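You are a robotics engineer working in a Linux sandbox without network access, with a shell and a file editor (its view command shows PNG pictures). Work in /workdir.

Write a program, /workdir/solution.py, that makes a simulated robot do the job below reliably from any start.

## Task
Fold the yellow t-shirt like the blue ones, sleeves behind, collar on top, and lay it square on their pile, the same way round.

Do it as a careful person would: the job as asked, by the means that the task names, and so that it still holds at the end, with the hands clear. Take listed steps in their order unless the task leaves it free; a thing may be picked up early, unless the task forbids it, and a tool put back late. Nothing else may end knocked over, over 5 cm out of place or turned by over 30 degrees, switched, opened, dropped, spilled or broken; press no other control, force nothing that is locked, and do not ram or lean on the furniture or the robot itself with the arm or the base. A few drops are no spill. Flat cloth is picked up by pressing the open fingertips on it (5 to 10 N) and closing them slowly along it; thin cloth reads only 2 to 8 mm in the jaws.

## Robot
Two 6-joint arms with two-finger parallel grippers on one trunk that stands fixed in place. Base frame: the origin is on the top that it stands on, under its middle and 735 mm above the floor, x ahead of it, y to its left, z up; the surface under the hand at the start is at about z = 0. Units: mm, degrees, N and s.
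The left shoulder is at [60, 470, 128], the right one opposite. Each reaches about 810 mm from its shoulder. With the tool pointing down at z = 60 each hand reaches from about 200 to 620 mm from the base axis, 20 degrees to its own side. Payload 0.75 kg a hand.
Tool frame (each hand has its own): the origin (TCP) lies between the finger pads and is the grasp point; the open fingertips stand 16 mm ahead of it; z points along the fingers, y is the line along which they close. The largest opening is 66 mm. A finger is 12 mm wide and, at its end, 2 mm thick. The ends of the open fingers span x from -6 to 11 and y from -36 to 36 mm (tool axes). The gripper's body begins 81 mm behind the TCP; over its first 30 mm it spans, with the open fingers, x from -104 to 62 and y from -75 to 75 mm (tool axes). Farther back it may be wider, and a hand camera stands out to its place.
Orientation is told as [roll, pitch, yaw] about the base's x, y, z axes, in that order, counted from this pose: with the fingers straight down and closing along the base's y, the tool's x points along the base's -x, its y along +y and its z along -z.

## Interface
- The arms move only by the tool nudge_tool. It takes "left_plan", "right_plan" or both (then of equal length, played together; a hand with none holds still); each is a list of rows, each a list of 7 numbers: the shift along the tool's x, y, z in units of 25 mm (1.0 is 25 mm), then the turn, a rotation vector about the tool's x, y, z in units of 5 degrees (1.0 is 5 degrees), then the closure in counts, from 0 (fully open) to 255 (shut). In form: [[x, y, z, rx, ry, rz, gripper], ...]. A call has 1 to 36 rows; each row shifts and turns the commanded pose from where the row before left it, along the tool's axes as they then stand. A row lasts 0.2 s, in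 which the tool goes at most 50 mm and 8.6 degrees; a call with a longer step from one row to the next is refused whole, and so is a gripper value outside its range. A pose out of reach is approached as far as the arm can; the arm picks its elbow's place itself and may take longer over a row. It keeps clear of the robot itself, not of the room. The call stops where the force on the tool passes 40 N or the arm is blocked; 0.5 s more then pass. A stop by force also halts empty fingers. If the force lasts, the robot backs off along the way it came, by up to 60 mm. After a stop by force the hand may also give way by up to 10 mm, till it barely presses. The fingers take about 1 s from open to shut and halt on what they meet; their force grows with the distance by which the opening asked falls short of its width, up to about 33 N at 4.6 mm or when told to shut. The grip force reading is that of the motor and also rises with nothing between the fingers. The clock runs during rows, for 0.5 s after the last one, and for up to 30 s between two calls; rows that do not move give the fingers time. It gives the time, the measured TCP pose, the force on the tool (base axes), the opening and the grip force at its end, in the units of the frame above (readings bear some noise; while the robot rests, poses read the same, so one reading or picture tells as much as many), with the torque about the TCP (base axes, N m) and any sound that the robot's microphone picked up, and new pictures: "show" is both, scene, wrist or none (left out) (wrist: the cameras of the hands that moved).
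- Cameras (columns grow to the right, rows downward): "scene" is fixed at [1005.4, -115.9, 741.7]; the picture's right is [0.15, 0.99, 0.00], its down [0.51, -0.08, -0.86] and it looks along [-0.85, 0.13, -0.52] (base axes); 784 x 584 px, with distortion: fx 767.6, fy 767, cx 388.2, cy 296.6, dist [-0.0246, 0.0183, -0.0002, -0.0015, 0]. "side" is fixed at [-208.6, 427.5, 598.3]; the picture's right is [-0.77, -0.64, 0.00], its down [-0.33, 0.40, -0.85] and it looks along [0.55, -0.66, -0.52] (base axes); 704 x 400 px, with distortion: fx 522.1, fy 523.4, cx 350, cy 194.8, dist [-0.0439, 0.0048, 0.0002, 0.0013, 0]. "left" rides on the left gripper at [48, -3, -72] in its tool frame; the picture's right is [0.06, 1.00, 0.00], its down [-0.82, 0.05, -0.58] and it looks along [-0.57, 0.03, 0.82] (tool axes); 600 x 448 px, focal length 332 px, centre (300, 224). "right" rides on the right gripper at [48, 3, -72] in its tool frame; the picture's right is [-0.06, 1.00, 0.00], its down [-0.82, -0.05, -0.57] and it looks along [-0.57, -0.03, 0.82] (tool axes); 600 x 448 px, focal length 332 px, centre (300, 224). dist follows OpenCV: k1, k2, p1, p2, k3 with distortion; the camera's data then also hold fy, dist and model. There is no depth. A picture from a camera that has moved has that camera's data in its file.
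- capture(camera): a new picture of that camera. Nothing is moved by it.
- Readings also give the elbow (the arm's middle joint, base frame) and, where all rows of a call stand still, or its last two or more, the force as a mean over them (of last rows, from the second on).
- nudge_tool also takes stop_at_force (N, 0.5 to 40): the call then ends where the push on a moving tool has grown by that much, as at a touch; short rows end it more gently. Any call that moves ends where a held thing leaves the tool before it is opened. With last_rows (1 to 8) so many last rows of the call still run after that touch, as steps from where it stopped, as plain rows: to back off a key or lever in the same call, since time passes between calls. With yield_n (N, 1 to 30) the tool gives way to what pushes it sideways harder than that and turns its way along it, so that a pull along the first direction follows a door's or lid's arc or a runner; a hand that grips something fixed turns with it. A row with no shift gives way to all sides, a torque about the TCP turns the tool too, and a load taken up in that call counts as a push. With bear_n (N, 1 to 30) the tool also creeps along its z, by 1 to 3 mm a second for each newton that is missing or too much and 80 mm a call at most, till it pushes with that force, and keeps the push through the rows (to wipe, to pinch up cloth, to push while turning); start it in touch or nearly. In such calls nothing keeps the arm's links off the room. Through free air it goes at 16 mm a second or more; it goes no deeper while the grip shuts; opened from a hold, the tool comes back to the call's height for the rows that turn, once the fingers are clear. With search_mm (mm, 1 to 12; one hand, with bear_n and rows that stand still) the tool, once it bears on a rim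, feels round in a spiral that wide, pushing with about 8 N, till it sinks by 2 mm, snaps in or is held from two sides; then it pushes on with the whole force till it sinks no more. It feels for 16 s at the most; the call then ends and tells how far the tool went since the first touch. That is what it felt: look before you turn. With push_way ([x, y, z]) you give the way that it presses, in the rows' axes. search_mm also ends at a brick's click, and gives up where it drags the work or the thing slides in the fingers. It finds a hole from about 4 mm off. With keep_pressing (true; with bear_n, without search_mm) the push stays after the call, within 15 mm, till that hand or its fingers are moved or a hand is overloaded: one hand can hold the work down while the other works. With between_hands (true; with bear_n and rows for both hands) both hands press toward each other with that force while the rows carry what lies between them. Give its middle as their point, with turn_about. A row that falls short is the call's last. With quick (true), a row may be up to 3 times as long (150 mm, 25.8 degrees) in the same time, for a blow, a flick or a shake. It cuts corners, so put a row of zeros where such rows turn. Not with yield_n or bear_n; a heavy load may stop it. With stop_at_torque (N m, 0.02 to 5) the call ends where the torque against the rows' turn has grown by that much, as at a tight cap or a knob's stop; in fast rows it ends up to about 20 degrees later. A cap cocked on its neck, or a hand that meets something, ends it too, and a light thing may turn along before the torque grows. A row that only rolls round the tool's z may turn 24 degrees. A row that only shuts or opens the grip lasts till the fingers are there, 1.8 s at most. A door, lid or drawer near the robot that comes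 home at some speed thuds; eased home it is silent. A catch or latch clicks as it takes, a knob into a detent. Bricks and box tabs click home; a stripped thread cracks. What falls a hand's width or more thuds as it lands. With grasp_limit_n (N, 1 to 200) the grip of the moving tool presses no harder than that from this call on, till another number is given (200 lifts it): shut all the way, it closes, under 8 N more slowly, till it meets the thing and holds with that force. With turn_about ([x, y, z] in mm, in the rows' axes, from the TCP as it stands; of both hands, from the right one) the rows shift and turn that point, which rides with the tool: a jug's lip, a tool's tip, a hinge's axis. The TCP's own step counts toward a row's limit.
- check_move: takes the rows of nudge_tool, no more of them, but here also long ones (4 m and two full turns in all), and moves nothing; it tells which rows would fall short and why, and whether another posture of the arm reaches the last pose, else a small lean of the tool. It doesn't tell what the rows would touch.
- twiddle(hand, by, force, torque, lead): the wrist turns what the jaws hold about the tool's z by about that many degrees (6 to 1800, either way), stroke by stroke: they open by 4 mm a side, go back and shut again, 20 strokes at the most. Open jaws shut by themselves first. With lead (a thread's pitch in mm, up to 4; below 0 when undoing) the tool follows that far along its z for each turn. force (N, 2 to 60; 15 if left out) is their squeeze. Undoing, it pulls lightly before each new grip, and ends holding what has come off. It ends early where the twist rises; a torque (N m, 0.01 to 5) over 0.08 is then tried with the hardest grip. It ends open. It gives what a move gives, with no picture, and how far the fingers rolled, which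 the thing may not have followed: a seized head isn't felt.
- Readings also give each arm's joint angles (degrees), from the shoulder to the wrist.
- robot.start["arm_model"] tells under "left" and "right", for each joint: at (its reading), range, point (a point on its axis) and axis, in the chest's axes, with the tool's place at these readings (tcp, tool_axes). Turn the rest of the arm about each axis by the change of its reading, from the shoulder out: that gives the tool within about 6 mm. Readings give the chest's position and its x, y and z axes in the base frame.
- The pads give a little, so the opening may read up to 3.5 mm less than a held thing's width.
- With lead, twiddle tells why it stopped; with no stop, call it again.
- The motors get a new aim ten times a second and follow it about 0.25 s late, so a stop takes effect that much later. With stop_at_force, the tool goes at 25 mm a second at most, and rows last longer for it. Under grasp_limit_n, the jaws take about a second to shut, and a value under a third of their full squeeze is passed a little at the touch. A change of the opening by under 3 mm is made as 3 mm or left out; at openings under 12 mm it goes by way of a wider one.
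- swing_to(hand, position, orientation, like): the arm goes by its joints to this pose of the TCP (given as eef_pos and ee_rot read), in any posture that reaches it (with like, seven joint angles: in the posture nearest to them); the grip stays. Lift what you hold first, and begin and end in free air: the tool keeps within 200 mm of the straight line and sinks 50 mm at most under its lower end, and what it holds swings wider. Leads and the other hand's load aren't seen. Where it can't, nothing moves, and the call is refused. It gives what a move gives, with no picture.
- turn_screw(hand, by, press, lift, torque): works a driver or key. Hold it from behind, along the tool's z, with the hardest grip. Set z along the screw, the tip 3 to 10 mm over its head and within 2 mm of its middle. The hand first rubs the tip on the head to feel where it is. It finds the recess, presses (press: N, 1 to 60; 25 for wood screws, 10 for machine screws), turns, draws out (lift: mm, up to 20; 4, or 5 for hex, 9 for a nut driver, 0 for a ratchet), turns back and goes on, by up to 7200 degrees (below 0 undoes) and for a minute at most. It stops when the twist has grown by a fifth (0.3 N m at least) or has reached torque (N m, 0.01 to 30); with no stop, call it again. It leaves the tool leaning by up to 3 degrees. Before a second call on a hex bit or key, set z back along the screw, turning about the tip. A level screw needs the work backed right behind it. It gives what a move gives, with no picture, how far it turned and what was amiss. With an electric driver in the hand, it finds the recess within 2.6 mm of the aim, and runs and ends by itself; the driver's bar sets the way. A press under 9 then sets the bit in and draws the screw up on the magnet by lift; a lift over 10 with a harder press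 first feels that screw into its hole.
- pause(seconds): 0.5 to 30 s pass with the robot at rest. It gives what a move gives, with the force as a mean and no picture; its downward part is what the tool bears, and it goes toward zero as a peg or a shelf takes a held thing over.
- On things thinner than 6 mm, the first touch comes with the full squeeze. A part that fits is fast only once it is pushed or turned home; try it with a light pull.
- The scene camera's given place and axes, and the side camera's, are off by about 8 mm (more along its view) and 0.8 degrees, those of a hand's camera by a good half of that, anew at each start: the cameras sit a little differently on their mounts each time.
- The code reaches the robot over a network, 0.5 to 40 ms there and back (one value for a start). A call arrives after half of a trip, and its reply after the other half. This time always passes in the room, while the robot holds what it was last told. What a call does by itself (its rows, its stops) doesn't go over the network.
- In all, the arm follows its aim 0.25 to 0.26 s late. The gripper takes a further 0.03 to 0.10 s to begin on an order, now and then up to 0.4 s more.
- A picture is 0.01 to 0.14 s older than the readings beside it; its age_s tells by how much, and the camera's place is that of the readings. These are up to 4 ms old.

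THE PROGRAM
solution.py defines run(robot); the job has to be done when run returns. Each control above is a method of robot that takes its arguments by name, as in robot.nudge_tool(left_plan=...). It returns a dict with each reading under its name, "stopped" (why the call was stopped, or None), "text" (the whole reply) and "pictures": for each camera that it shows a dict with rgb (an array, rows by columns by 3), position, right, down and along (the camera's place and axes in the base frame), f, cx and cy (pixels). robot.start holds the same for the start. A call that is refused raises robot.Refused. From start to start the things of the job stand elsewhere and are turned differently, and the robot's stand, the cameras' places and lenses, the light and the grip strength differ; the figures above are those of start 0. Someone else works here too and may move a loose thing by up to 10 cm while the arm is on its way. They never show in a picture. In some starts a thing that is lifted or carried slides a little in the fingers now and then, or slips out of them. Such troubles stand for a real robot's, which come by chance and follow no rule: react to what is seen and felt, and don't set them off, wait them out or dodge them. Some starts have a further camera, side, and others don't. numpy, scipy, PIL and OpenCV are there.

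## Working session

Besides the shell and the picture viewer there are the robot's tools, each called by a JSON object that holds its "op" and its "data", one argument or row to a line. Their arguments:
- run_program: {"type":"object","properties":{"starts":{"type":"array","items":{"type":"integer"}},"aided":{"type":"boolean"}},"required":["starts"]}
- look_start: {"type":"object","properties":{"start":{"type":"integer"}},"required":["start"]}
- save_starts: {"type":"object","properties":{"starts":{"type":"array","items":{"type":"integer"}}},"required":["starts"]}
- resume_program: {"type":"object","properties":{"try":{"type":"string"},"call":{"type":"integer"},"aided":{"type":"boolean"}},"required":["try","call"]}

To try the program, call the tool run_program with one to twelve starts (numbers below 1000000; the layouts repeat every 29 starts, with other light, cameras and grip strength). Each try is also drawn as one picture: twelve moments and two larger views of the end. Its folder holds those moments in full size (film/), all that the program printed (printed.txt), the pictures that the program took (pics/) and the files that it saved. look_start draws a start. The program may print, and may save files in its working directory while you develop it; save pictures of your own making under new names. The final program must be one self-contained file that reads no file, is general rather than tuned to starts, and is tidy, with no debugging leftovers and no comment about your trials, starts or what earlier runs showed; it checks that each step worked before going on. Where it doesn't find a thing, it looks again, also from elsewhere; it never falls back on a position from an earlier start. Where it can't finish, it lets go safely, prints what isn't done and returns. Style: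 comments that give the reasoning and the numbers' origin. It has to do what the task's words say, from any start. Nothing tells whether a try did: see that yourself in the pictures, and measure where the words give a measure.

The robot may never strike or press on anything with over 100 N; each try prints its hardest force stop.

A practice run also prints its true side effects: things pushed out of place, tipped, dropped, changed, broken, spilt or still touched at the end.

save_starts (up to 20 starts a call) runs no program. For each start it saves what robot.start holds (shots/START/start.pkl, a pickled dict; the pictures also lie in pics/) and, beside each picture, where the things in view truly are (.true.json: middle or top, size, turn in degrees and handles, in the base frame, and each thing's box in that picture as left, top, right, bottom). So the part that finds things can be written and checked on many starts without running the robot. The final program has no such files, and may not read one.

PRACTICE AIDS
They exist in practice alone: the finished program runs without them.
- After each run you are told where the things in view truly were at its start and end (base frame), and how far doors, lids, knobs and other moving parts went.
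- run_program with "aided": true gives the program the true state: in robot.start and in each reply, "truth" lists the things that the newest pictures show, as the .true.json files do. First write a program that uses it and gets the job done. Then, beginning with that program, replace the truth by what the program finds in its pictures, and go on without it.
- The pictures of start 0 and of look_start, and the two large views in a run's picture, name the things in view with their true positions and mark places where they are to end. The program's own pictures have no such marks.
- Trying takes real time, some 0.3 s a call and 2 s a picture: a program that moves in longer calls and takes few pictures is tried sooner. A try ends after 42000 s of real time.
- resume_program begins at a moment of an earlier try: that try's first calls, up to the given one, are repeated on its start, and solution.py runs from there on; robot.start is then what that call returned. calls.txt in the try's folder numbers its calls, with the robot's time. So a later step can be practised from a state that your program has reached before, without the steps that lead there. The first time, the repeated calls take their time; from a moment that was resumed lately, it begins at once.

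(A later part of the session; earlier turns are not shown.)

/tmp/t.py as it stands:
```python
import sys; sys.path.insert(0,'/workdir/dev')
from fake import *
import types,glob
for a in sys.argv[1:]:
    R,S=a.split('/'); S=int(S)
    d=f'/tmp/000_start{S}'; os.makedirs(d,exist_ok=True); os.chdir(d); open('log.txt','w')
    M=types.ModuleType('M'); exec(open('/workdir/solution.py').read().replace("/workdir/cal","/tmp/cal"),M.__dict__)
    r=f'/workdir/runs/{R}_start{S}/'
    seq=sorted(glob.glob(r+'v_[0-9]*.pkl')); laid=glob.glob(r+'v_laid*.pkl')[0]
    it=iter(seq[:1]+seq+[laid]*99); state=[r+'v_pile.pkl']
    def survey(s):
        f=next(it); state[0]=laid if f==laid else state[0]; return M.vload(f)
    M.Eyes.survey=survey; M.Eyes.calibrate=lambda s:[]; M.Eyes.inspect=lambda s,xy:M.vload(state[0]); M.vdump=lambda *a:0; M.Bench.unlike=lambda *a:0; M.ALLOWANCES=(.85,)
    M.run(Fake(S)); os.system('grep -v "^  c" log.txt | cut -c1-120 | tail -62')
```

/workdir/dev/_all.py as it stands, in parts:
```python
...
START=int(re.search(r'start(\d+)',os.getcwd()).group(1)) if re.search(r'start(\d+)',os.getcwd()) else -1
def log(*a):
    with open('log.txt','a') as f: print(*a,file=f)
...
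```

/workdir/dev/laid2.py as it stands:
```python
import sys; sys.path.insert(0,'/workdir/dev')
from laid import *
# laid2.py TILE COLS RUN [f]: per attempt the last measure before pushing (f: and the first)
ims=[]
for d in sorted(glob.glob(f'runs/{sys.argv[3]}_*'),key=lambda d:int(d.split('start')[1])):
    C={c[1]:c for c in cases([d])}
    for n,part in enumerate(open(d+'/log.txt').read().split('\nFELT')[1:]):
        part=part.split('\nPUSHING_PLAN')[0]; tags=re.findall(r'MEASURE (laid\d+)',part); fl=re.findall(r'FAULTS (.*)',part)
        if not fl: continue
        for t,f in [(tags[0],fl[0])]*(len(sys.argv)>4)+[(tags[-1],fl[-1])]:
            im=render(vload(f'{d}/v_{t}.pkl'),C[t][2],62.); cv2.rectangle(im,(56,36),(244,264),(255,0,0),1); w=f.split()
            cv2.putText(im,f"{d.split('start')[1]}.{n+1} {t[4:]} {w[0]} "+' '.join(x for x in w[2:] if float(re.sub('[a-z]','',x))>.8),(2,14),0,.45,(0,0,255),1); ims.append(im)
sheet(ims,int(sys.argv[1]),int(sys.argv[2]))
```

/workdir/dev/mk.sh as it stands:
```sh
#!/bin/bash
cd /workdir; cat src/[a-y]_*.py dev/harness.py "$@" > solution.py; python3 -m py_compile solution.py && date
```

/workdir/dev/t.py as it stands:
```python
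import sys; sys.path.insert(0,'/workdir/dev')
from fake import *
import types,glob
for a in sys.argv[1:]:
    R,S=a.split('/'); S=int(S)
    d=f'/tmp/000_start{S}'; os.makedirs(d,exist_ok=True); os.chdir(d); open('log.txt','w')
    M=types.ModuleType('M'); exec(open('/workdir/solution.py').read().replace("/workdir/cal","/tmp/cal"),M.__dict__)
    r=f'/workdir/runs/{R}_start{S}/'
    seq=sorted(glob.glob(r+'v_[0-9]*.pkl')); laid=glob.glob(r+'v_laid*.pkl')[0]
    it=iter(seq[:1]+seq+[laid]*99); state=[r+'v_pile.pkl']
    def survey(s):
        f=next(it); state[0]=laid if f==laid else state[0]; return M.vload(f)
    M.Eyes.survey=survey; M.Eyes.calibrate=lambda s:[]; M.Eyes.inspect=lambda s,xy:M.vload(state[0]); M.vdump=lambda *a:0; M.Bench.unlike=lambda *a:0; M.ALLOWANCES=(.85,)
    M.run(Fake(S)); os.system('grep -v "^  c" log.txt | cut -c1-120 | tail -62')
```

```bash
cd /workdir && cat src/e_spread.py
```

```text
# --------------------------------------------------------- opening the shirt
# The shirt is opened as a person does it: hung up by two points, drawn taut and laid down
# again. Hung by its sleeves it lets the hem fall free; hung by the hem's corners it is flat.

# Sizes of this shirt when it lies flat (origin: middle of the hem).
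BODY_WIDTH, BODY_LENGTH, SPAN, ARMPIT, CUFF, SHOULDERS = 310.0, 430.0, 440.0, 250.0, 312.0, 395.0
MIDDLE = np.array([330.0, 0.0])       # where both hands reach well
SLANTS = np.arange(-50, 51, 10)       # degrees from the x axis at which the shirt may be laid


def densely(corners, spacing=15.0):
    """Points along a chain of straight lines."""
    return np.vstack([np.linspace(a, b, int(np.linalg.norm(np.subtract(b, a)) / spacing) + 2)
                      for a, b in zip(corners, corners[1:])])


def both_sides(points):
    return np.vstack([points, np.multiply(points, [-1, 1])])


# The outline leaves out the sleeves, which may lie any way.
FLAT_OUTLINE = both_sides(np.vstack([densely([(0, 0), (BODY_WIDTH / 2, 0), (BODY_WIDTH / 2, ARMPIT - 40)]),
                                     densely([(125, SHOULDERS), (50, BODY_LENGTH), (0, BODY_LENGTH - 14)], 8.0)]))


def fit_flat(mask, starts, outline=FLAT_OUTLINE):
    """The frame in which the flat shirt's outline fits the patch best, and the mean miss (rms, mm).
    starts: guesses of the shirt's middle and the bearing of its collar."""
    distance, outline = signed_distance(mask), outline - [0, BODY_LENGTH / 2]

    def misses(change, start):
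        pose = start + change
        return ndimage.map_coordinates(distance, cells(Frame(pose[:2], heading(pose[2])).place(outline)).T[::-1],
                                       order=1, mode="nearest")

    fits = [(least_squares(misses, np.zeros(3), loss="soft_l1", f_scale=5.0, x_scale=[10, 10, 3], max_nfev=40,
                           args=(start,)), start) for start in np.array(starts)]
    best, start = min(fits, key=lambda fit: fit[0].cost)
    pose = start + best.x
    centre = Frame(pose[:2], heading(pose[2]))
    return Frame(centre.place((0, -BODY_LENGTH / 2)), centre.v), np.sqrt(np.mean(best.fun ** 2))


def reach_cost(hand, xy):
    """Upright fingers reach the table from 230 to 560 mm from the shoulder; leaning, to 700.
    The arm has to pass the pole on its way."""
    base = shoulder(hand)[:2]
    distance = np.linalg.norm(xy - base, axis=-1)
    nearest = base + (xy - base) * np.clip((base - xy) @ base / distance ** 2, 0, 1)[..., None]
    return (short_of(distance, 260) / 25) ** 2 + (short_of(560, distance) / 45) ** 2 + (short_of(680, distance) / 5) ** 2 \
        + (short_of(np.linalg.norm(nearest, axis=-1), 90) / 8) ** 2


def hand_at(frame, side):
    return "left" if side * frame.u[1] > 0 else "right"


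def lay_spots(table, width, depth, directions, by_hem):
    """Places to lay the hanging shirt, with their costs, best first: frames whose origin is where the hands end
    up, and whose v runs along the cloth that trails behind them."""
    origins = np.stack(np.meshgrid(np.arange(60, 660, 10), np.arange(-300, 301, 15)), -1).reshape(-1, 1, 2)
    half = BODY_WIDTH / 2
    cloth = [(u, v) for u in np.linspace(-half, half, 7) for v in np.linspace(0, depth - 40, 8)]
    cloth += both_sides([(SPAN / 2, depth - 75), (SPAN / 2 - 20, depth - 160)] if by_hem else
                        [(width / 2, 0), (width / 2 - 30, 70)]).tolist()
    spots = []
    for direction in directions:
        frame = Frame((0, 0), heading(direction))

        def laid(*points):
            return origins + frame.place(points)

        room = sample(table.room, laid(*cloth, (0, depth))).min(1)
        cost = (short_of(room, 45) / 25) ** 2 + (short_of(room, 12) / 3) ** 2
        cost += (short_of(table.inside(laid(*cloth)).min(1), 20) / 8) ** 2
        for side in (-1, 1):
            hand, held = hand_at(frame, side), laid((side * width / 2, 0), (side * width / 2, depth + 20))
            cost += reach_cost(hand, held) @ [1, 0.3] + (short_of(np.linalg.norm(held[:, 1], axis=1), 75) / 5) ** 2
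            cost += (short_of(np.minimum(sample(table.room, held[:, 0]), table.inside(held[:, 0])), 60) / 20) ** 2
            if by_hem:
                # The folds: the hem is carried up, and each side is best taken by both hands.
                # The hem's edge comes to lie some 25 mm beyond the fingertips.
                strip = laid((side * 50, -18), (side * 50, depth - 35))
                cost += (reach_cost(hand, strip) + (short_of(free_room(strip), [60, 90]) / 5) ** 2).sum(1)
                cost += (short_of(free_room(laid((0, -25))[:, 0]), 30) / 5) ** 2
                pair = laid((side * half, -5), (side * (SPAN / 2 - 15), depth - 135))
                cost += np.min([reach_cost(a, pair[:, 0]) + reach_cost(b, pair[:, 1])
                                for a, b in itertools.permutations(HANDS)], axis=0).clip(0, 12) / 2
            else:
                cost += reach_cost(hand, laid((side * half, depth - 60))[:, 0])
        start = laid((0, depth + 40))[:, 0]
        cost += (short_of(np.linalg.norm(start, axis=1), 80) / 10) ** 2 + (short_of(start[:, 0], 60) / 10) ** 2
        cost += (np.sin(np.radians(direction)) / 0.4) ** 2
        spots.append((cost.min(), Frame(origins[cost.argmin(), 0], frame.v)))
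    return sorted(spots, key=lambda spot: spot[0])


def near_bearing(degrees, near, period=360.0):
    return near + (degrees - near + period / 2) % period - period / 2


def laying_stops(frame, u, depth, drag, closing, floor=0.0, z=10.0):
    """Stops that lay hanging cloth on a floor of this height, for a hand at u in the frame. The lower end
    touches down while the hand already moves along, and it goes farther than it sinks, so that the cloth
    is drawn out straight. closing: the hand's present closing direction; z: where it lets go."""
    closing = near_bearing(bearing(frame.v), closing, 180)
    pitch = 35 * np.sign(heading(closing) @ frame.v)
    return [stop(frame.place((u, depth + drag)), floor + depth + 25, closing),
            stop(frame.place((u, depth + drag - 50)), floor + depth - 30, closing),
            stop(frame.place((u, 45)), floor + z + 30, closing, pitch, EASY)] + \
        withdrawal(frame.place((u, 0)), floor + z, closing, pitch, -15 * frame.v)


def edge_grips(corners, middle, bite, inset=15.0):
    """Pinches across the line between two corners, inset mm from its ends. The inner fingertip comes
    down on the cloth, bite mm from its edge, and the outer one beside it. Returns them and the opening."""
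    along = unit(corners[1] - corners[0])
    inward = across(along) * np.sign(across(along) @ (middle - corners[0]))
    return [(corner + inset * way * along + (bite - 10) / 2 * inward, bearing(inward))
            for corner, way in zip(corners, (1, -1))], bite + 10


def tip_grips(ends, bite):
    """Pinches on two points that stick out, such as the sleeves. Returns them and the opening."""
    along = unit(ends[1] - ends[0])
    return [(end + (bite - 13) * way * along, bearing(along) + 90) for end, way in zip(ends, (1, -1))], 40.0


class Laying:
    """How hanging cloth is to be laid: with its trailing end toward one of the directions."""

    def __init__(self, table, directions, by_hem):
        self.table, self.directions, self.by_hem = table, np.ravel(directions), by_hem
        self.depth = BODY_LENGTH - (15 if by_hem else 60)
        self.taut = BODY_WIDTH - 10 if by_hem else SPAN - 20

    def spots(self, width):
        return [spot for _, spot in lay_spots(self.table, width, self.depth, self.directions, self.by_hem)[:6]]

    def stops(self, width):
        """The best spot at which both hands can lay it, and their stops, if there is one."""
        for spot in self.spots(width):
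            # The cloth is drawn along as far as both hands can begin ahead of it.
            for drag in (45, 35, 25, 15, 5, -10, -25, -60, -100, -140, -180):
                ways = {hand: laying_stops(spot, SIDE[hand] * np.sign(spot.u[1]) * width / 2, self.depth, drag, 0.0)
                        for hand in HANDS}
                if all(postures(hand, way[0], self.table, np.zeros((0, 4)))[1].min() < 20 for hand, way in ways.items()):
                    break
            if Plan(ways, self.table).cost < IMPOSSIBLE:
                return spot, ways
        return None, None


class SidewaysLaying(Laying):
    """The arms cannot cross. To turn the shirt round, they lay the hem straight ahead of the robot,
    with the rest of it away from the pile, and then change corners."""

    def __init__(self, table):
        super().__init__(table, -100 * np.sign(table.pile.frame.origin[1]), True)

    def spots(self, width):
        way = heading(self.directions[0])
        return [Frame(MIDDLE - [back, 0] - 25 * way, way) for back in (15, 0, 30)]


def hanging_plan(bench, grips, laying, ordered):
    """A plan that hangs the shirt up by two pinches. ordered: the first is the left hand's."""
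    apart, plans = np.linalg.norm(grips[0][0] - grips[1][0]), []
    # The laying is planned along, so that the wrists start from a posture that allows it.
    spot, lay = laying.stops(laying.taut)
    for order in [grips] if ordered else itertools.permutations(grips):
        line = order[0][0] - order[1][0]
        if spot and line[1] > -0.4 * apart and apart > 90:       # else the arms would cross or the hands touch
            ways = {}
            for hand, (xy, closing) in zip(HANDS, order):
                closing = near_bearing(closing, bearing(-across(line)), 180)
                ways[hand] = approach(xy, closing) + [stop(xy, 70, closing)] + [
                    stop(MIDDLE + [0, SIDE[hand] * width / 2], laying.depth + 30, 0)
                    for width in (min(apart, laying.taut), laying.taut)] + lay[hand]
            plans.append(Plan(ways, bench.table))
    return min(plans, key=lambda plan: plan.cost, default=None)


def hang_and_lay(bench, plan, laying):
    """Hangs the pinched shirt up, draws it taut and lays it down. Returns the frame that it was laid in."""
    arms = bench.arms
    plan.follow(arms, PINCHED + 2)
    width = pull_taut(arms, SPAN + 30) - 4
    spot, lay = laying.stops(width)
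    if not spot:
        raise Trouble("there is no room to lay the shirt")
    ways = {hand: [stop(tip, tip[2], 0)] + lay[hand] for hand, tip in tips(arms).items()}
    bench.lay_down(Plan(ways, bench.table, {hand: arms.joints(hand) for hand in HANDS}), 30.0)
    return spot


def fetch(bench, bite):
    """Takes the shirt to the middle of the table with one hand. Lifted high, it falls open."""
    pile, centre = bench.table.pile, MAP_POINTS[bench.mask].mean(0)
    if bench.on_pile():
        # Pinched just below its collar, a packet comes undone.
        covered = MAP_POINTS[signed_distance(bench.mask & pile.mask) < -25]
        xy = min(covered, key=lambda xy: np.linalg.norm(xy - pile.frame.place((0, pile.length / 2 - 70))), default=centre)
        pinches = [(xy, closing, pile.height + (24 if bench.is_packet() else 10)) for closing in (0, 45, 90, 135)]
    else:
        edges = sorted(bench.outline[::20], key=lambda xy: np.linalg.norm(xy - MIDDLE))[:4]
        pinches = [(xy + (bite - 10) * unit(centre - xy), bearing(centre - xy), 0.0) for xy in edges]
    # It is laid across the table, toward the pile, and ends far enough from that for a hand to get between.
    side = np.sign(pile.frame.origin[1])
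    end = np.array([MIDDLE[0] - 30, side * min(np.min(side * MAP_POINTS[pile.mask][:, 1]) - 130, 110)])
    start, high = end - [0, side * 220], BODY_LENGTH + 40
    plans = [bench.plan([approach(xy, closing, z) + [stop(xy, z + 130, closing), stop((xy + 2 * start) / 3, high, closing),
                                                     stop(start, high, closing), stop(start, 300, closing)]
                         + withdrawal(end, 30, closing, 0, 0)], 40.0) for xy, closing, z in pinches]
    plan = min(plans, key=lambda plan: plan.cost)
    bench.pinch(plan, bite + 20, look=not bench.on_pile())
    bench.lay_down(plan, 40.0)


def against(pile):
    """Turning the packet over turns its collar round, so it has to start out pointing against the pile's."""
    return 0 if pile.frame.v[0] < 0 else 180


def sleeve_end(outline, side):
    """The middle of a sleeve's outermost part, on an outline given in the flat shirt's frame."""
    upper = outline[outline[:, 1] > ARMPIT - 40]
    outermost = upper[side * upper[:, 0] > np.max(side * upper[:, 0]) - 18]
    return outermost[np.argmin(np.abs(outermost[:, 1] - outermost[:, 1].mean()))]


def find_hem(mask, spot):
    """The corners of the edge that is most like the hem, which is straight and as long as the body is wide, and by
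    how many mm it misses that. The edge that the hands have just drawn straight does not count; the one that
    trailed is the likeliest."""
    outline = rim(mask, 4.0)
    back, ahead = outline - np.roll(outline, 8, axis=0), np.roll(outline, -8, axis=0) - outline
    bend = near_bearing(bearing(ahead.T) - bearing(back.T), 0)
    corners = np.flatnonzero((bend == ndimage.maximum_filter1d(bend, 15, mode="wrap")) & (bend > 40))
    edges = [(None, np.inf)]
    for first, last in itertools.permutations(corners, 2):
        ends, edge = outline[[first, last]], np.roll(outline, -first, axis=0)[:(last - first) % len(outline)][6:-5]
        behind = spot.local(ends)[:, 1]
        if len(edge) > 30 and behind.max() > 70:
            bulge = np.abs((edge - edge[0]) @ across(unit(edge[-1] - edge[0]))).max()
            miss = np.hypot((np.linalg.norm(ends[1] - ends[0]) - 0.95 * BODY_WIDTH) / 3, bulge)
            edges.append((ends, miss / (1.7 if behind.min() > 150 else 1)))
    return min(edges, key=lambda edge: edge[1])


def holds(bench, flat, spot, bite):
    """Ways to take the shirt next, the most promising first: the pinches, their opening, the laying, and
    whether the hands are set. flat: its frame if it lies nearly flat. spot: where it was laid last."""
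    table, outline, middle = bench.table, bench.outline, bench.outline.mean(0)
    forward = against(table.pile)
    by_hem, by_tips = Laying(table, SLANTS + forward, True), Laying(table, SLANTS + [[0], [180]], False)

    def corners(frame, *ways):
        return [outline[np.argmax(frame.local(outline) @ way)] for way in ways]

    if flat:
        # Only with this corner of the hem in the left hand does it come down face down and the right way round.
        left = -heading(forward)[0] * (-1 if bench.face_up() else 1)
        hem = corners(flat, (left, -1.2), (-left, -1.2))
        yield *edge_grips(hem, middle, bite), by_hem, True
        yield *edge_grips(hem[::-1], middle, bite), SidewaysLaying(table), True
        yield *tip_grips(flat.place([sleeve_end(flat.local(outline), side) for side in (-1, 1)]), bite), by_tips, False
    elif spot and abs(spot.v[1]) > 0.9:
        # It was laid sideways, and the hands change corners.
        left = -np.sign(spot.u[1])
        yield *edge_grips(corners(spot, (left, -1.5), (-left, -1.5)), middle, bite), by_hem, True
    elif spot:
        # If it hung by its sleeves, the hem has fallen free.
        hem, miss = find_hem(bench.mask, spot)
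        if miss < 12:
            hem = [outline[np.linalg.norm(outline - corner, axis=1).argmin()] for corner in hem]
            yield *edge_grips(hem, middle, bite), by_hem, False
    if spot:
        # What hung lowest is a sleeve or a corner of the hem. With the farther one of the two
        # held points it makes a better pair, and in a few such steps that pair is the sleeves.
        lowest, = corners(spot, (0, 1))
        held = max(corners(spot, (-1, -1), (1, -1)), key=lambda xy: np.linalg.norm(xy - lowest))
        yield *tip_grips([lowest, held], bite), by_tips, False
    # Of a heap, the two points that lie farthest apart mostly are the sleeves.
    apart = np.linalg.norm(outline[:, None] - outline, axis=2)
    yield *tip_grips(outline[list(np.unravel_index(apart.argmax(), apart.shape))], bite), by_tips, False


def open_out(bench):
    """Lays the shirt flat and face down, with its collar against the pile's. Returns its frame."""
    spot, repeats, misses, shifts = None, 0, 0, 0
    for attempt in range(24):
        bench.look()
        middle = MAP_POINTS[bench.mask].mean(0)
        frame, miss = fit_flat(bench.mask, [[*middle, direction] for direction in range(0, 360, 30)])
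        # A shirt that is twisted stays so while it hangs by its hem; after some repeats it is opened afresh.
        flat = frame if miss < 14 and repeats % 4 < 3 else None
        if miss < 14 and not bench.face_up() and frame.v @ heading(against(bench.table.pile)) > 0.5:
            # A sleeve that lies far in has taken its shoulder under the chest. Each repeat lowers the demands.
            shortest = min(side * sleeve_end(frame.local(rim(bench.mask)), side)[0] for side in (-1, 1))
            if miss < 9.5 + 1.5 * repeats and shortest > SPAN / 2 - 48 - 6 * repeats:
                return frame
        bite = 24 + 5 * (misses % 3)
        try:
            if shifts < 3 and make_room(bench):
                shifts += 1
                continue
            for grips, opening, laying, ordered in () if bench.on_pile() or misses > 3 else holds(bench, flat, spot, bite):
                plan = hanging_plan(bench, grips, laying, ordered)
                if plan and plan.cost < AWKWARD:
                    bench.pinch(plan, opening)
                    spot, repeats = None, repeats + (miss < 14)
                    spot = hang_and_lay(bench, plan, laying)
                    break
            else:
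                spot = None
                fetch(bench, bite)
            misses = 0
        except Trouble:
            bench.let_go()
            misses += 1
    raise Trouble("the shirt could not be laid flat")
```

```bash
cd /workdir && cat > dev/x.py <<'EOF'
CAP=95
_ft,_wb,_fh=feel_top,worst_bulge,find_hem
def feel_top(b):
    _ft(b); log('FELT',b.table.pile.top,2)
def worst_bulge(*a): r=_wb(*a); log('BULGE',np.round(r)); return r
def find_hem(*a): r=_fh(*a); log('HEM',round(min(r[1],999),1)); return r
ALLOWANCES=(.85,)
INSET=28 if START%2 else 38
def bring_back(b): b.home=None
EOF
bash dev/mk.sh dev/e15.py dev/x.py && timeout 500 python3 dev/t.py 022/26 2>&1 | tail -5
```

```text
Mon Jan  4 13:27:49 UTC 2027
FAULTS 189 219 col0.41 pile0.00 size0.57 edge1.30 out1.97 sq0.48 smooth0.30
BULGE [ 4. -1. 15. 94.]
TROUBLE Trouble('something sticks out') ['succeeds', 'fold_and_stack', 'examine']
END call 95 min 1 []
Not done: something sticks out
```

{"op": "run_program", "data": {
  "starts": [150,1026,186,192,164,166,177,165,167,169,171,173],
  "aided": true
}}

```text
start 150: the program ran to its end; ended at 547 s after 292 calls; force stops 0; side effects: tee pile was pushed out of place; picture: runs/031_start150/film.png
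truly, at the start (base frame, mm): yellow t-shirt middle [314.0, 115.0, 31.0], its own corners (two of the hem, then the upper outer ends) [[347.0, 124.0, 8.0], [322.0, 133.0, 1.0], [265.0, 207.0, 1.0], [332.0, 13.0, 2.0]], the middle of its top edge [269.0, 103.0, 2.0], 21% lying open; folded blue t-shirt middle [310.0, 334.0, 31.0], turned 58.0 degrees; folded blue t-shirt middle [310.0, 337.0, 10.0], turned 57.0 degrees
truly, at the end (base frame, mm): yellow t-shirt middle [251.0, 159.0, 55.0], its own corners (two of the hem, then the upper outer ends) [[114.0, 85.0, 14.0], [201.0, 244.0, 47.0], [229.0, 151.0, 51.0], [258.0, 238.0, 67.0]], the middle of its top edge [151.0, 221.0, 43.0], 28% lying open; folded blue t-shirt middle [224.0, 166.0, 31.0], turned 69.0 degrees; folded blue t-shirt middle [221.0, 165.0, 10.0], turned 69.0 degrees
Not done: the collar is not in the middle

start 1026: the program ran to its end; ended at 458 s after 251 calls; force stops 0; side effects: tee pile was pushed out of place; picture: runs/031_start1026/film.png
truly, at the start (base frame, mm): yellow t-shirt middle [291.0, -48.0, 31.0], its own corners (two of the hem, then the upper outer ends) [[321.0, -32.0, 8.0], [294.0, -29.0, 1.0], [221.0, 29.0, 1.0], [332.0, -142.0, 2.0]], the middle of its top edge [250.0, -71.0, 2.0], 21% lying open; folded blue t-shirt middle [286.0, 370.0, 31.0], turned 113.0 degrees; folded blue t-shirt middle [283.0, 371.0, 10.0], turned 112.0 degrees
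truly, at the end (base frame, mm): yellow t-shirt middle [230.0, 198.0, 56.0], its own corners (two of the hem, then the upper outer ends) [[192.0, 103.0, 45.0], [138.0, 246.0, 57.0], [192.0, 165.0, 52.0], [176.0, 199.0, 53.0]], the middle of its top edge [108.0, 138.0, 43.0], 30% lying open; folded blue t-shirt middle [201.0, 193.0, 31.0], turned 110.0 degrees; folded blue t-shirt middle [201.0, 190.0, 10.0], turned 110.0 degrees
Not done: the shirt is not of the pile's size

start 186: the program ran to its end; ended at 425 s after 230 calls; force stops 0; side effects: tee pile was pushed out of place; picture: runs/031_start186/film.png
truly, at the start (base frame, mm): yellow t-shirt middle [243.0, 78.0, 31.0], its own corners (two of the hem, then the upper outer ends) [[268.0, 100.0, 8.0], [242.0, 97.0, 1.0], [156.0, 136.0, 1.0], [305.0, -5.0, 2.0]], the middle of its top edge [208.0, 46.0, 2.0], 21% lying open; folded blue t-shirt middle [295.0, 347.0, 31.0], turned 69.0 degrees; folded blue t-shirt middle [293.0, 350.0, 10.0], turned 68.0 degrees
truly, at the end (base frame, mm): yellow t-shirt middle [303.0, 211.0, 59.0], its own corners (two of the hem, then the upper outer ends) [[242.0, 171.0, 43.0], [246.0, 271.0, 51.0], [262.0, 166.0, 63.0], [253.0, 247.0, 54.0]], the middle of its top edge [168.0, 210.0, 44.0], 27% lying open; folded blue t-shirt middle [278.0, 210.0, 31.0], turned 91.0 degrees; folded blue t-shirt middle [276.0, 207.0, 10.0], turned 91.0 degrees
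Not done: the shirt is not of the pile's size

start 192: the program ran to its end; ended at 404 s after 220 calls; force stops 0; side effects: tee pile was pushed out of place; picture: runs/031_start192/film.png
truly, at the start (base frame, mm): yellow t-shirt middle [299.0, -196.0, 31.0], its own corners (two of the hem, then the upper outer ends) [[332.0, -189.0, 8.0], [308.0, -179.0, 1.0], [252.0, -104.0, 1.0], [315.0, -299.0, 2.0]], the middle of its top edge [254.0, -208.0, 2.0], 22% lying open; folded blue t-shirt middle [202.0, 221.0, 31.0], turned 81.0 degrees; folded blue t-shirt middle [200.0, 223.0, 10.0], turned 80.0 degrees
truly, at the end (base frame, mm): yellow t-shirt middle [272.0, 211.0, 57.0], its own corners (two of the hem, then the upper outer ends) [[180.0, 169.0, 43.0], [206.0, 246.0, 49.0], [238.0, 225.0, 62.0], [262.0, 221.0, 55.0]], the middle of its top edge [154.0, 243.0, 43.0], 27% lying open; folded blue t-shirt middle [255.0, 215.0, 31.0], turned 81.0 degrees; folded blue t-shirt middle [257.0, 215.0, 10.0], turned 81.0 degrees
The shirt is folded and lies on the pile.

start 164: the program ran to its end; ended at 470 s after 256 calls; force stops 0; side effects: tee pile was pushed out of place; picture: runs/031_start164/film.png
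truly, at the start (base frame, mm): yellow t-shirt middle [313.0, 55.0, 31.0], its own corners (two of the hem, then the upper outer ends) [[343.0, 70.0, 8.0], [317.0, 74.0, 1.0], [245.0, 134.0, 1.0], [352.0, -41.0, 2.0]], the middle of its top edge [272.0, 33.0, 2.0], 22% lying open; folded blue t-shirt middle [380.0, 393.0, 31.0], turned 91.0 degrees; folded blue t-shirt middle [377.0, 396.0, 10.0], turned 90.0 degrees
truly, at the end (base frame, mm): yellow t-shirt middle [225.0, 196.0, 56.0], its own corners (two of the hem, then the upper outer ends) [[189.0, 124.0, 46.0], [128.0, 213.0, 52.0], [209.0, 149.0, 58.0], [176.0, 182.0, 48.0]], the middle of its top edge [113.0, 136.0, 43.0], 30% lying open; folded blue t-shirt middle [197.0, 185.0, 31.0], turned 112.0 degrees; folded blue t-shirt middle [209.0, 190.0, 10.0], turned 111.0 degrees
The shirt is folded and lies on the pile.

start 166: the program ran to its end; ended at 459 s after 261 calls; force stops 0; side effects: tee pile was pushed out of place; picture: runs/031_start166/film.png
truly, at the start (base frame, mm): yellow t-shirt middle [146.0, 36.0, 31.0], its own corners (two of the hem, then the upper outer ends) [[115.0, 21.0, 8.0], [142.0, 17.0, 1.0], [213.0, -44.0, 1.0], [109.0, 132.0, 2.0]], the middle of its top edge [188.0, 57.0, 2.0], 21% lying open; folded blue t-shirt middle [271.0, -274.0, 31.0], turned -79.0 degrees; folded blue t-shirt middle [274.0, -276.0, 10.0], turned -80.0 degrees
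truly, at the end (base frame, mm): yellow t-shirt middle [224.0, -184.0, 57.0], its own corners (two of the hem, then the upper outer ends) [[271.0, -108.0, 47.0], [284.0, -207.0, 58.0], [264.0, -152.0, 68.0], [261.0, -211.0, 53.0]], the middle of its top edge [344.0, -147.0, 43.0], 27% lying open; folded blue t-shirt middle [249.0, -184.0, 31.0], turned -76.0 degrees; folded blue t-shirt middle [251.0, -184.0, 10.0], turned -77.0 degrees
Not done: something sticks out

start 177: the program ran to its end; ended at 460 s after 252 calls; force stops 0; side effects: tee pile was pushed out of place; picture: runs/031_start177/film.png
truly, at the start (base frame, mm): yellow t-shirt middle [149.0, 183.0, 31.0], its own corners (two of the hem, then the upper outer ends) [[120.0, 166.0, 8.0], [146.0, 164.0, 1.0], [221.0, 107.0, 1.0], [106.0, 277.0, 2.0]], the middle of its top edge [190.0, 207.0, 2.0], 22% lying open; folded blue t-shirt middle [167.0, -238.0, 31.0], turned -70.0 degrees; folded blue t-shirt middle [170.0, -239.0, 10.0], turned -71.0 degrees
truly, at the end (base frame, mm): yellow t-shirt middle [246.0, -220.0, 56.0], its own corners (two of the hem, then the upper outer ends) [[296.0, -131.0, 50.0], [334.0, -245.0, 46.0], [301.0, -241.0, 59.0], [269.0, -214.0, 46.0]], the middle of its top edge [365.0, -199.0, 43.0], 28% lying open; folded blue t-shirt middle [257.0, -215.0, 31.0], turned -79.0 degrees; folded blue t-shirt middle [256.0, -217.0, 10.0], turned -80.0 degrees
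The shirt is folded and lies on the pile.

start 165: the program ran to its end; ended at 474 s after 259 calls; force stops 0; side effects: tee pile was pushed out of place; picture: runs/031_start165/film.png
truly, at the start (base frame, mm): yellow t-shirt middle [257.0, -32.0, 31.0], its own corners (two of the hem, then the upper outer ends) [[291.0, -33.0, 8.0], [269.0, -17.0, 1.0], [231.0, 69.0, 1.0], [248.0, -136.0, 2.0]], the middle of its top edge [210.0, -33.0, 2.0], 22% lying open; folded blue t-shirt middle [303.0, 320.0, 31.0], turned 112.0 degrees; folded blue t-shirt middle [300.0, 321.0, 10.0], turned 110.0 degrees
truly, at the end (base frame, mm): yellow t-shirt middle [327.0, 239.0, 55.0], its own corners (two of the hem, then the upper outer ends) [[251.0, 187.0, 51.0], [267.0, 333.0, 49.0], [253.0, 222.0, 60.0], [294.0, 287.0, 47.0]], the middle of its top edge [203.0, 259.0, 43.0], 29% lying open; folded blue t-shirt middle [307.0, 234.0, 31.0], turned 84.0 degrees; folded blue t-shirt middle [305.0, 236.0, 10.0], turned 83.0 degrees
The shirt is folded and lies on the pile.

start 167: the program ran to its end; ended at 416 s after 231 calls; force stops 0; side effects: none; picture: runs/031_start167/film.png
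truly, at the start (base frame, mm): yellow t-shirt middle [314.0, -114.0, 31.0], its own corners (two of the hem, then the upper outer ends) [[346.0, -102.0, 8.0], [320.0, -95.0, 1.0], [255.0, -28.0, 1.0], [343.0, -213.0, 2.0]], the middle of its top edge [271.0, -131.0, 2.0], 21% lying open; folded blue t-shirt middle [253.0, 188.0, 31.0], turned 64.0 degrees; folded blue t-shirt middle [252.0, 192.0, 10.0], turned 63.0 degrees
truly, at the end (base frame, mm): yellow t-shirt middle [267.0, 179.0, 55.0], its own corners (two of the hem, then the upper outer ends) [[174.0, 162.0, 57.0], [225.0, 272.0, 52.0], [220.0, 211.0, 48.0], [216.0, 170.0, 48.0]], the middle of its top edge [161.0, 229.0, 43.0], 29% lying open; folded blue t-shirt middle [253.0, 189.0, 31.0], turned 65.0 degrees; folded blue t-shirt middle [252.0, 192.0, 10.0], turned 63.0 degrees
The shirt is folded and lies on the pile.

start 169: the program ran to its end; ended at 461 s after 243 calls; force stops 0; side effects: tee pile was pushed out of place; picture: runs/031_start169/film.png
truly, at the start (base frame, mm): yellow t-shirt middle [168.0, 161.0, 31.0], its own corners (two of the hem, then the upper outer ends) [[139.0, 143.0, 8.0], [166.0, 142.0, 1.0], [243.0, 88.0, 1.0], [121.0, 253.0, 2.0]], the middle of its top edge [208.0, 186.0, 2.0], 21% lying open; folded blue t-shirt middle [140.0, -228.0, 31.0], turned -94.0 degrees; folded blue t-shirt middle [142.0, -231.0, 10.0], turned -95.0 degrees
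truly, at the end (base frame, mm): yellow t-shirt middle [231.0, -233.0, 56.0], its own corners (two of the hem, then the upper outer ends) [[326.0, -163.0, 44.0], [307.0, -282.0, 43.0], [278.0, -189.0, 65.0], [274.0, -264.0, 54.0]], the middle of its top edge [358.0, -240.0, 43.0], 28% lying open; folded blue t-shirt middle [252.0, -233.0, 31.0], turned -92.0 degrees; folded blue t-shirt middle [254.0, -234.0, 10.0], turned -93.0 degrees
Not done: the shirt is not smooth

start 171: the program ran to its end; ended at 542 s after 287 calls; force stops 0; side effects: none; picture: runs/031_start171/film.png
truly, at the start (base frame, mm): yellow t-shirt middle [127.0, 161.0, 31.0], its own corners (two of the hem, then the upper outer ends) [[94.0, 150.0, 8.0], [120.0, 143.0, 1.0], [181.0, 72.0, 1.0], [104.0, 261.0, 2.0]], the middle of its top edge [171.0, 176.0, 2.0], 21% lying open; folded blue t-shirt middle [179.0, -118.0, 31.0], turned -89.0 degrees
truly, at the end (base frame, mm): yellow t-shirt middle [174.0, -126.0, 53.0], its own corners (two of the hem, then the upper outer ends) [[255.0, -17.0, 55.0], [253.0, -236.0, 10.0], [243.0, -136.0, 52.0], [208.0, -100.0, 52.0]], the middle of its top edge [295.0, -132.0, 48.0], 31% lying open; folded blue t-shirt middle [201.0, -116.0, 31.0], turned -87.0 degrees; folded blue t-shirt middle [203.0, -119.0, 10.0], turned -89.0 degrees
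Not done: something sticks out

start 173: the program ran to its end; ended at 448 s after 239 calls; force stops 0; side effects: tee pile was pushed out of place; picture: runs/031_start173/film.png
truly, at the start (base frame, mm): yellow t-shirt middle [176.0, 138.0, 31.0], its own corners (two of the hem, then the upper outer ends) [[142.0, 139.0, 8.0], [164.0, 124.0, 1.0], [198.0, 37.0, 1.0], [188.0, 241.0, 2.0]], the middle of its top edge [223.0, 138.0, 2.0], 22% lying open; folded blue t-shirt middle [85.0, -229.0, 31.0], turned -73.0 degrees; folded blue t-shirt middle [88.0, -230.0, 10.0], turned -74.0 degrees
truly, at the end (base frame, mm): yellow t-shirt middle [202.0, -195.0, 57.0], its own corners (two of the hem, then the upper outer ends) [[256.0, -130.0, 43.0], [265.0, -223.0, 51.0], [242.0, -158.0, 55.0], [261.0, -208.0, 48.0]], the middle of its top edge [328.0, -165.0, 43.0], 29% lying open; folded blue t-shirt middle [222.0, -188.0, 31.0], turned -77.0 degrees; folded blue t-shirt middle [225.0, -192.0, 10.0], turned -78.0 degrees
The shirt is folded and lies on the pile.
```

```bash
cd /workdir && ls runs | sed 's/_start.*//' | sort | uniq -c | tail -6; python3 dev/asym.py 031; grep -H FAULTS runs/031_*/log.txt | sed 's/runs\/031_start//; s/\/log.txt//' ; python3 dev/laid2.py 330 6 031
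```

```text
     12 024
     12 025
     12 026
     12 027
     12 028
     12 031
31/150.1  0 g [-59  31] dv 5 sh [-2 20] fold -6.0 | neck -28 hem [-80 110] mid [-114  111] sh [-111   41] u0 8
31/164.1  0 g [-56  62] dv -1 sh [-3  2] fold  0.7 | neck 23 hem [-40  65] mid [-91 115] sh [-80  91] u0 -7
31/165.1  0 g [-40  61] dv 0 sh [-17   2] fold -2.4 | neck -12 hem [-95  57] mid [-113  103] sh [-111   73] u0 0
31/166.1  1 g [-58  40] dv 2 sh [-2 14] fold  0.3 | neck 10 hem [-33  65] mid [-86 110] sh [-84  90] u0 3
31/167.1  0 g [-52  47] dv 2 sh [-6 12] fold  3.6 | neck -7 hem [-77  49] mid [-115   91] sh [-106   74] u0 7
31/169.1  1 g [-52  46] dv 3 sh [-3  8] fold  4.0 | neck 7 hem [-38  86] mid [-87 102] sh [-70 103] u0 -10
31/171.1  1 g [-52  39] dv -2 sh [-3 16] fold -0.9 | neck -25 hem [-124   91] mid [-127   99] sh [-118   52] u0 5
31/173.1  1 g [-28  36] dv -4 sh [-20  18] fold  3.1 | neck 0 hem [-41  49] mid [-88  95] sh [-81  99] u0 -6
31/177.1  1 g [-57  38] dv -7 sh [-2 16] fold -0.9 | neck 4 hem [-34  87] mid [-89 109] sh [-85  76] u0 -2
31/186.1  0 g [-47  32] dv 0 sh [-10  20] fold  3.3 | neck 1 hem [-60  40] mid [-93  92] sh [-80  65] u0 -3
31/192.1  0 g [-50  33] dv 1 sh [-8 20] fold -2.0 | neck -16 hem [-27  51] mid [-101   80] sh [-105   54] u0 8
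31/1026.1 0 g [-44  51] dv -2 sh [-13   7] fold  1.8 | neck 21 hem [-83  83] mid [-100  107] sh [-78  78] u0 2
1026:FAULTS 183 234 col0.30 pile0.00 size1.00 edge0.67 out0.94 sq0.85 smooth0.52
1026:FAULTS 181 235 col0.30 pile0.00 size1.03 edge0.70 out1.06 sq0.76 smooth0.48
1026:FAULTS 182 235 col0.28 pile0.00 size1.03 edge0.71 out0.98 sq0.57 smooth0.49
150:FAULTS 197 211 col1.50 pile0.00 size1.55 edge1.08 out1.59 sq1.34 smooth0.77
150:FAULTS 200 210 col1.27 pile0.00 size1.41 edge0.89 out1.28 sq1.21 smooth0.95
150:FAULTS 195 209 col1.50 pile0.00 size1.23 edge0.89 out1.28 sq1.19 smooth0.78
150:FAULTS 194 206 col1.41 pile0.00 size1.20 edge0.86 out1.24 sq1.20 smooth0.68
150:FAULTS 196 207 col1.45 pile0.00 size1.18 edge0.87 out1.25 sq1.04 smooth0.64
164:FAULTS 188 224 col0.24 pile0.00 size0.80 edge0.51 out0.84 sq0.62 smooth0.40
164:FAULTS 187 225 col0.26 pile0.00 size0.53 edge0.52 out0.66 sq0.55 smooth0.38
164:FAULTS 187 225 col0.29 pile0.00 size0.63 edge0.52 out0.67 sq0.54 smooth0.39
165:FAULTS 191 222 col0.36 pile0.00 size1.15 edge0.78 out1.21 sq0.55 smooth0.45
165:FAULTS 187 225 col0.50 pile0.00 size0.95 edge0.52 out1.20 sq0.46 smooth0.45
165:FAULTS 186 224 col0.09 pile0.00 size0.40 edge0.52 out0.66 sq0.11 smooth0.59
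165:FAULTS 182 226 col0.14 pile0.00 size0.35 edge0.45 out0.55 sq0.11 smooth0.61
165:FAULTS 182 227 col0.14 pile0.00 size0.39 edge0.45 out0.55 sq0.14 smooth0.61
166:FAULTS 174 219 col0.34 pile0.00 size0.53 edge0.78 out1.19 sq0.44 smooth0.89
166:FAULTS 171 219 col0.34 pile0.00 size0.65 edge0.66 out1.26 sq0.51 smooth0.96
166:FAULTS 173 219 col0.35 pile0.00 size0.57 edge0.68 out1.13 sq0.42 smooth0.90
167:FAULTS 184 223 col0.14 pile0.00 size0.77 edge0.49 out0.97 sq0.37 smooth0.44
167:FAULTS 181 223 col0.11 pile0.00 size0.31 edge0.30 out0.41 sq0.18 smooth0.44
169:FAULTS 181 226 col0.33 pile0.00 size0.31 edge0.20 out0.42 sq0.08 smooth1.22
169:FAULTS 179 225 col0.26 pile0.00 size0.39 edge0.20 out0.67 sq0.25 smooth1.13
171:FAULTS 211 219 col0.55 pile0.00 size1.54 edge1.11 out1.66 sq0.75 smooth1.52
171:FAULTS 209 216 col0.55 pile0.00 size1.59 edge1.18 out1.76 sq0.83 smooth1.51
171:FAULTS 209 217 col0.55 pile0.00 size1.62 edge1.19 out1.79 sq0.82 smooth1.51
171:FAULTS 202 217 col1.18 pile0.00 size1.52 edge1.10 out1.63 sq0.98 smooth1.49
171:FAULTS 203 218 col1.14 pile0.00 size1.59 edge1.17 out1.74 sq0.92 smooth1.52
173:FAULTS 175 232 col0.23 pile0.00 size0.54 edge0.29 out0.59 sq0.12 smooth0.62
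173:FAULTS 174 232 col0.35 pile0.00 size0.58 edge0.26 out0.59 sq0.15 smooth0.50
177:FAULTS 173 226 col0.25 pile0.00 size0.63 edge0.50 out1.47 sq0.78 smooth0.83
177:FAULTS 170 227 col0.28 pile0.00 size0.75 edge0.51 out0.66 sq0.26 smooth0.78
177:FAULTS 170 227 col0.28 pile0.00 size0.75 edge0.51 out0.65 sq0.25 smooth0.79
186:FAULTS 162 236 col0.89 pile0.00 size0.94 edge0.40 out0.95 sq0.69 smooth0.40
186:FAULTS 158 237 col0.33 pile0.00 size1.10 edge0.40 out0.95 sq0.47 smooth0.40
192:FAULTS 170 222 col0.55 pile0.00 size0.72 edge0.48 out0.60 sq0.54 smooth0.70
192:FAULTS 171 221 col0.64 pile0.00 size0.68 edge0.48 out0.60 sq0.58 smooth0.71
```

View /workdir/view/a.jpg

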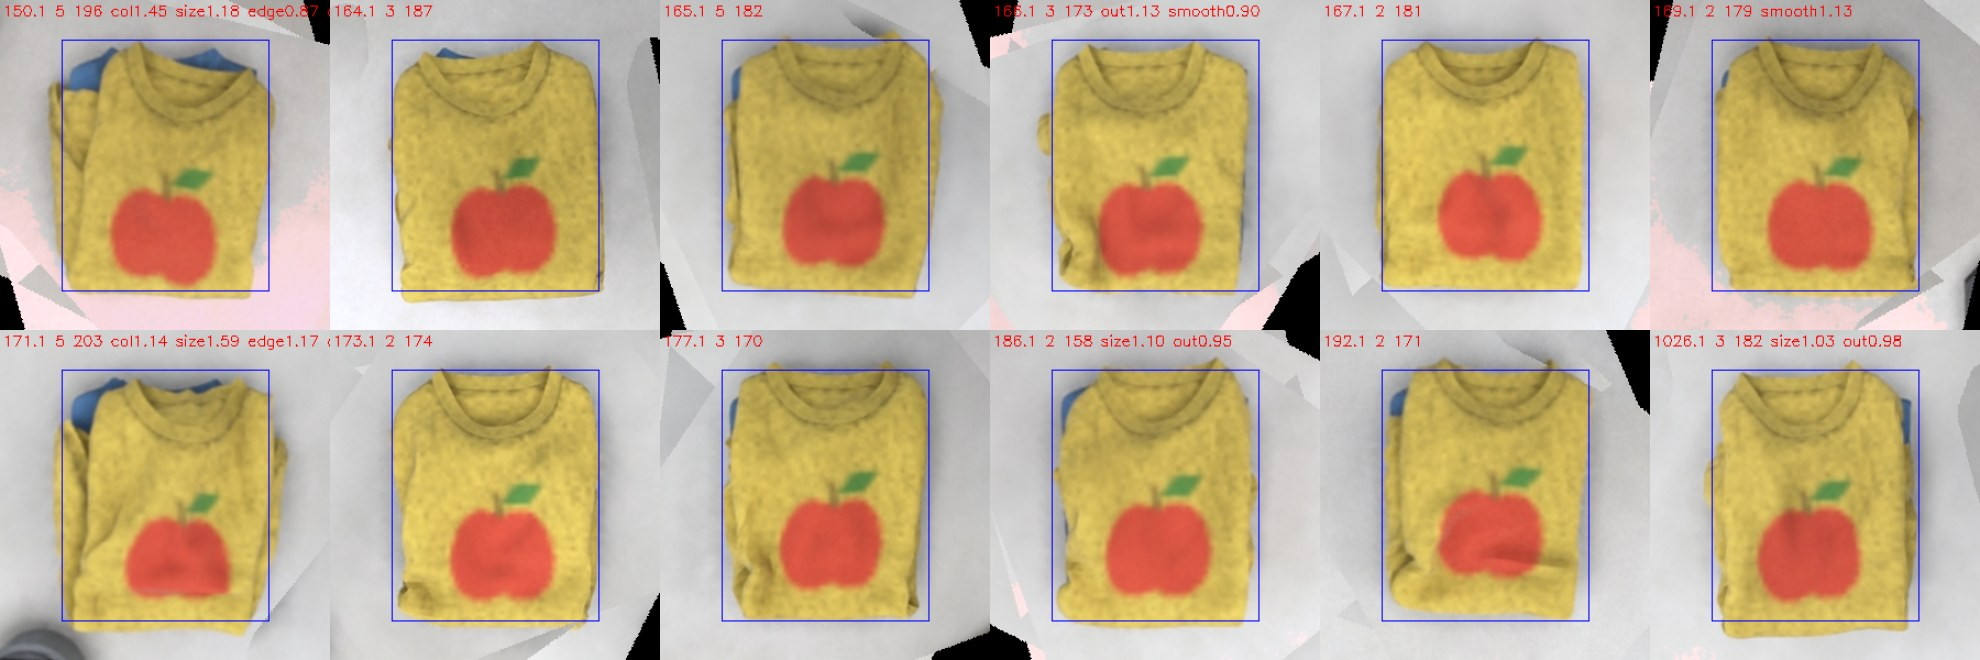

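```bash
cd /workdir && cat dev/laid2.py; cat dev/tri.py; cat dev/b.py
```

```text
import sys; sys.path.insert(0,'/workdir/dev')
from laid import *
# laid2.py TILE COLS RUN [f]: per attempt the last measure before pushing (f: and the first)
ims=[]
for d in sorted(glob.glob(f'runs/{sys.argv[3]}_*'),key=lambda d:int(d.split('start')[1])):
    C={c[1]:c for c in cases([d])}
    for n,part in enumerate(open(d+'/log.txt').read().split('\nFELT')[1:]):
        part=part.split('\nPUSHING_PLAN')[0]; tags=re.findall(r'MEASURE (laid\d+)',part); fl=re.findall(r'FAULTS (.*)',part)
        if not fl: continue
        for t,f in [(tags[0],fl[0])]*(len(sys.argv)>4)+[(tags[-1],fl[-1])]:
            im=render(vload(f'{d}/v_{t}.pkl'),C[t][2],62.); cv2.rectangle(im,(56,36),(244,264),(255,0,0),1); w=f.split()
            cv2.putText(im,f"{d.split('start')[1]}.{n+1} {t[4:]} {w[0]} "+' '.join(x for x in w[2:] if float(re.sub('[a-z]','',x))>.8),(2,14),0,.45,(0,0,255),1); ims.append(im)
sheet(ims,int(sys.argv[1]),int(sys.argv[2]))
import sys; sys.path.insert(0,'/workdir/dev')
from sil import *
def attempts(run):
    for d in sorted(glob.glob(f'runs/{run}_*'),key=lambda d:int(d.split('start')[1])):
        L=open(d+'/log.txt').read(); parts=L.split('\nFELT')
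        for n in range(1,len(parts)):
            pre=parts[n-1]; m=re.search(r'MEASURE laid(\d+)',parts[n])
            if not m: continue
            last=lambda st:re.findall(rf'LOOK (\d+) {st}',pre)
            hs=last('fold_in_half'); fwd=heading(float(re.findall(r'FIT_FLAT \[.*?\] (-?\d+)',pre)[-1]))
            g=lambda k:glob.glob(f'{d}/v_{int(k):02d}_*')[0]
            yield dict(d=d,name=f"{d.split('start')[1]}.{n}",flat=g(last('open_out')[-1]),strip=g(int(hs[-1])-1),packet=g(hs[-1]),laid=m[1],fwd=fwd,pre=pre,post=parts[n])
if __name__=='__main__':
    ims=[]
    for a in attempts(sys.argv[3]):
        if len(sys.argv)>4 and a['name'] not in sys.argv[4:]: continue
        vs=vload(a['strip']); b=Block(footprint(vs,'shirt',4.),a['fwd']); s=render(vs[:1]+vs[:1]+vs[1:],b.frame,8.,480)[:,120:360]
        vs=vload(a['packet']); b=Block(footprint(vs,'shirt',12.),a['fwd']); k=render(vs[:1]+vs[:1]+vs[1:],b.frame,16.,240)
        p=pile_of(a['d'],a['laid']); l=cv2.resize(render(vload(f"{a['d']}/v_laid{a['laid']}.pkl"),p.frame,62.,280),(240,240))[:,::-1]
        im=np.hstack([s,np.vstack([k,l])]); f=re.search(r'FAULTS.*?size([\d.]+).*?out([\d.]+)',a['post']); cv2.putText(im,f"{a['name']} {f and max(float(f[1]),float(f[2]))}",(2,20),0,.7,(0,0,255),2); ims.append(im)
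    sheet(ims,int(sys.argv[1]),int(sys.argv[2]))
import sys,re
# b.py RUN starts... : one short token per event
run=sys.argv[1]
for s in sys.argv[2:]:
    out=[]
    for l in open(f'/workdir/runs/{run}_start{s}/log.txt'):
        w=l.split()
        if not w: continue
        k=w[0]
        if k=='LOOK': st=w[2]; out.append(f"| {w[1]}{ {'open_out':'o','fold_side':'S','fold_in_half':'H','stack':'P','bring_back':'B'}.get(st,st)}"+('^' if int(w[8])>12 else '')+(f' {w[10]}x{w[11]}' if st in('fold_in_half','fold_side') else ''))
        elif k=='FIT_FLAT' and st=='open_out': out.append('m%.0f'%float(w[-2]))
        elif k=='HOLD' and w[2]!='None': out.append(w[1]+(w[2] if int(w[2])>200 else ''))
        elif k=='PULL_TAUT': out.append('w'+w[1])
        elif k=='FETCH': out.append('FETCH')
        elif k=='TROUBLE': out.append('!'+re.sub(r"(the shirt|the|is|was|a) ","",re.search(r'''\(['"](.*)['"]\)''',l)[1])[:22].replace('pinch came up ',''))
        elif k=='PUSHING_PLAN': out.append('push')
        elif k=='FAULTS': out.append(f'[{w[1]}x{w[2]} '+' '.join(x for x in w[3:] if float(re.sub('[a-z]','',x))>.8)+']')
        elif k=='BULGE': out.append('b%d/%d'%tuple(map(float,re.findall(r'-?[\d.]+',l)[:2])))
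        elif k=='FELT': out.append('felt%.0f/%.0f'%(float(w[1]),float(w[2])))
        elif k=='END': out.append('min'+w[4])
        elif 'passed its limit' in l: out.append('STOP')
        elif 'left the tool' in l: out.append('slip')
        elif k=='Traceback': out.append('CRASH')
    print(f'== {s}',' '.join(out))
```

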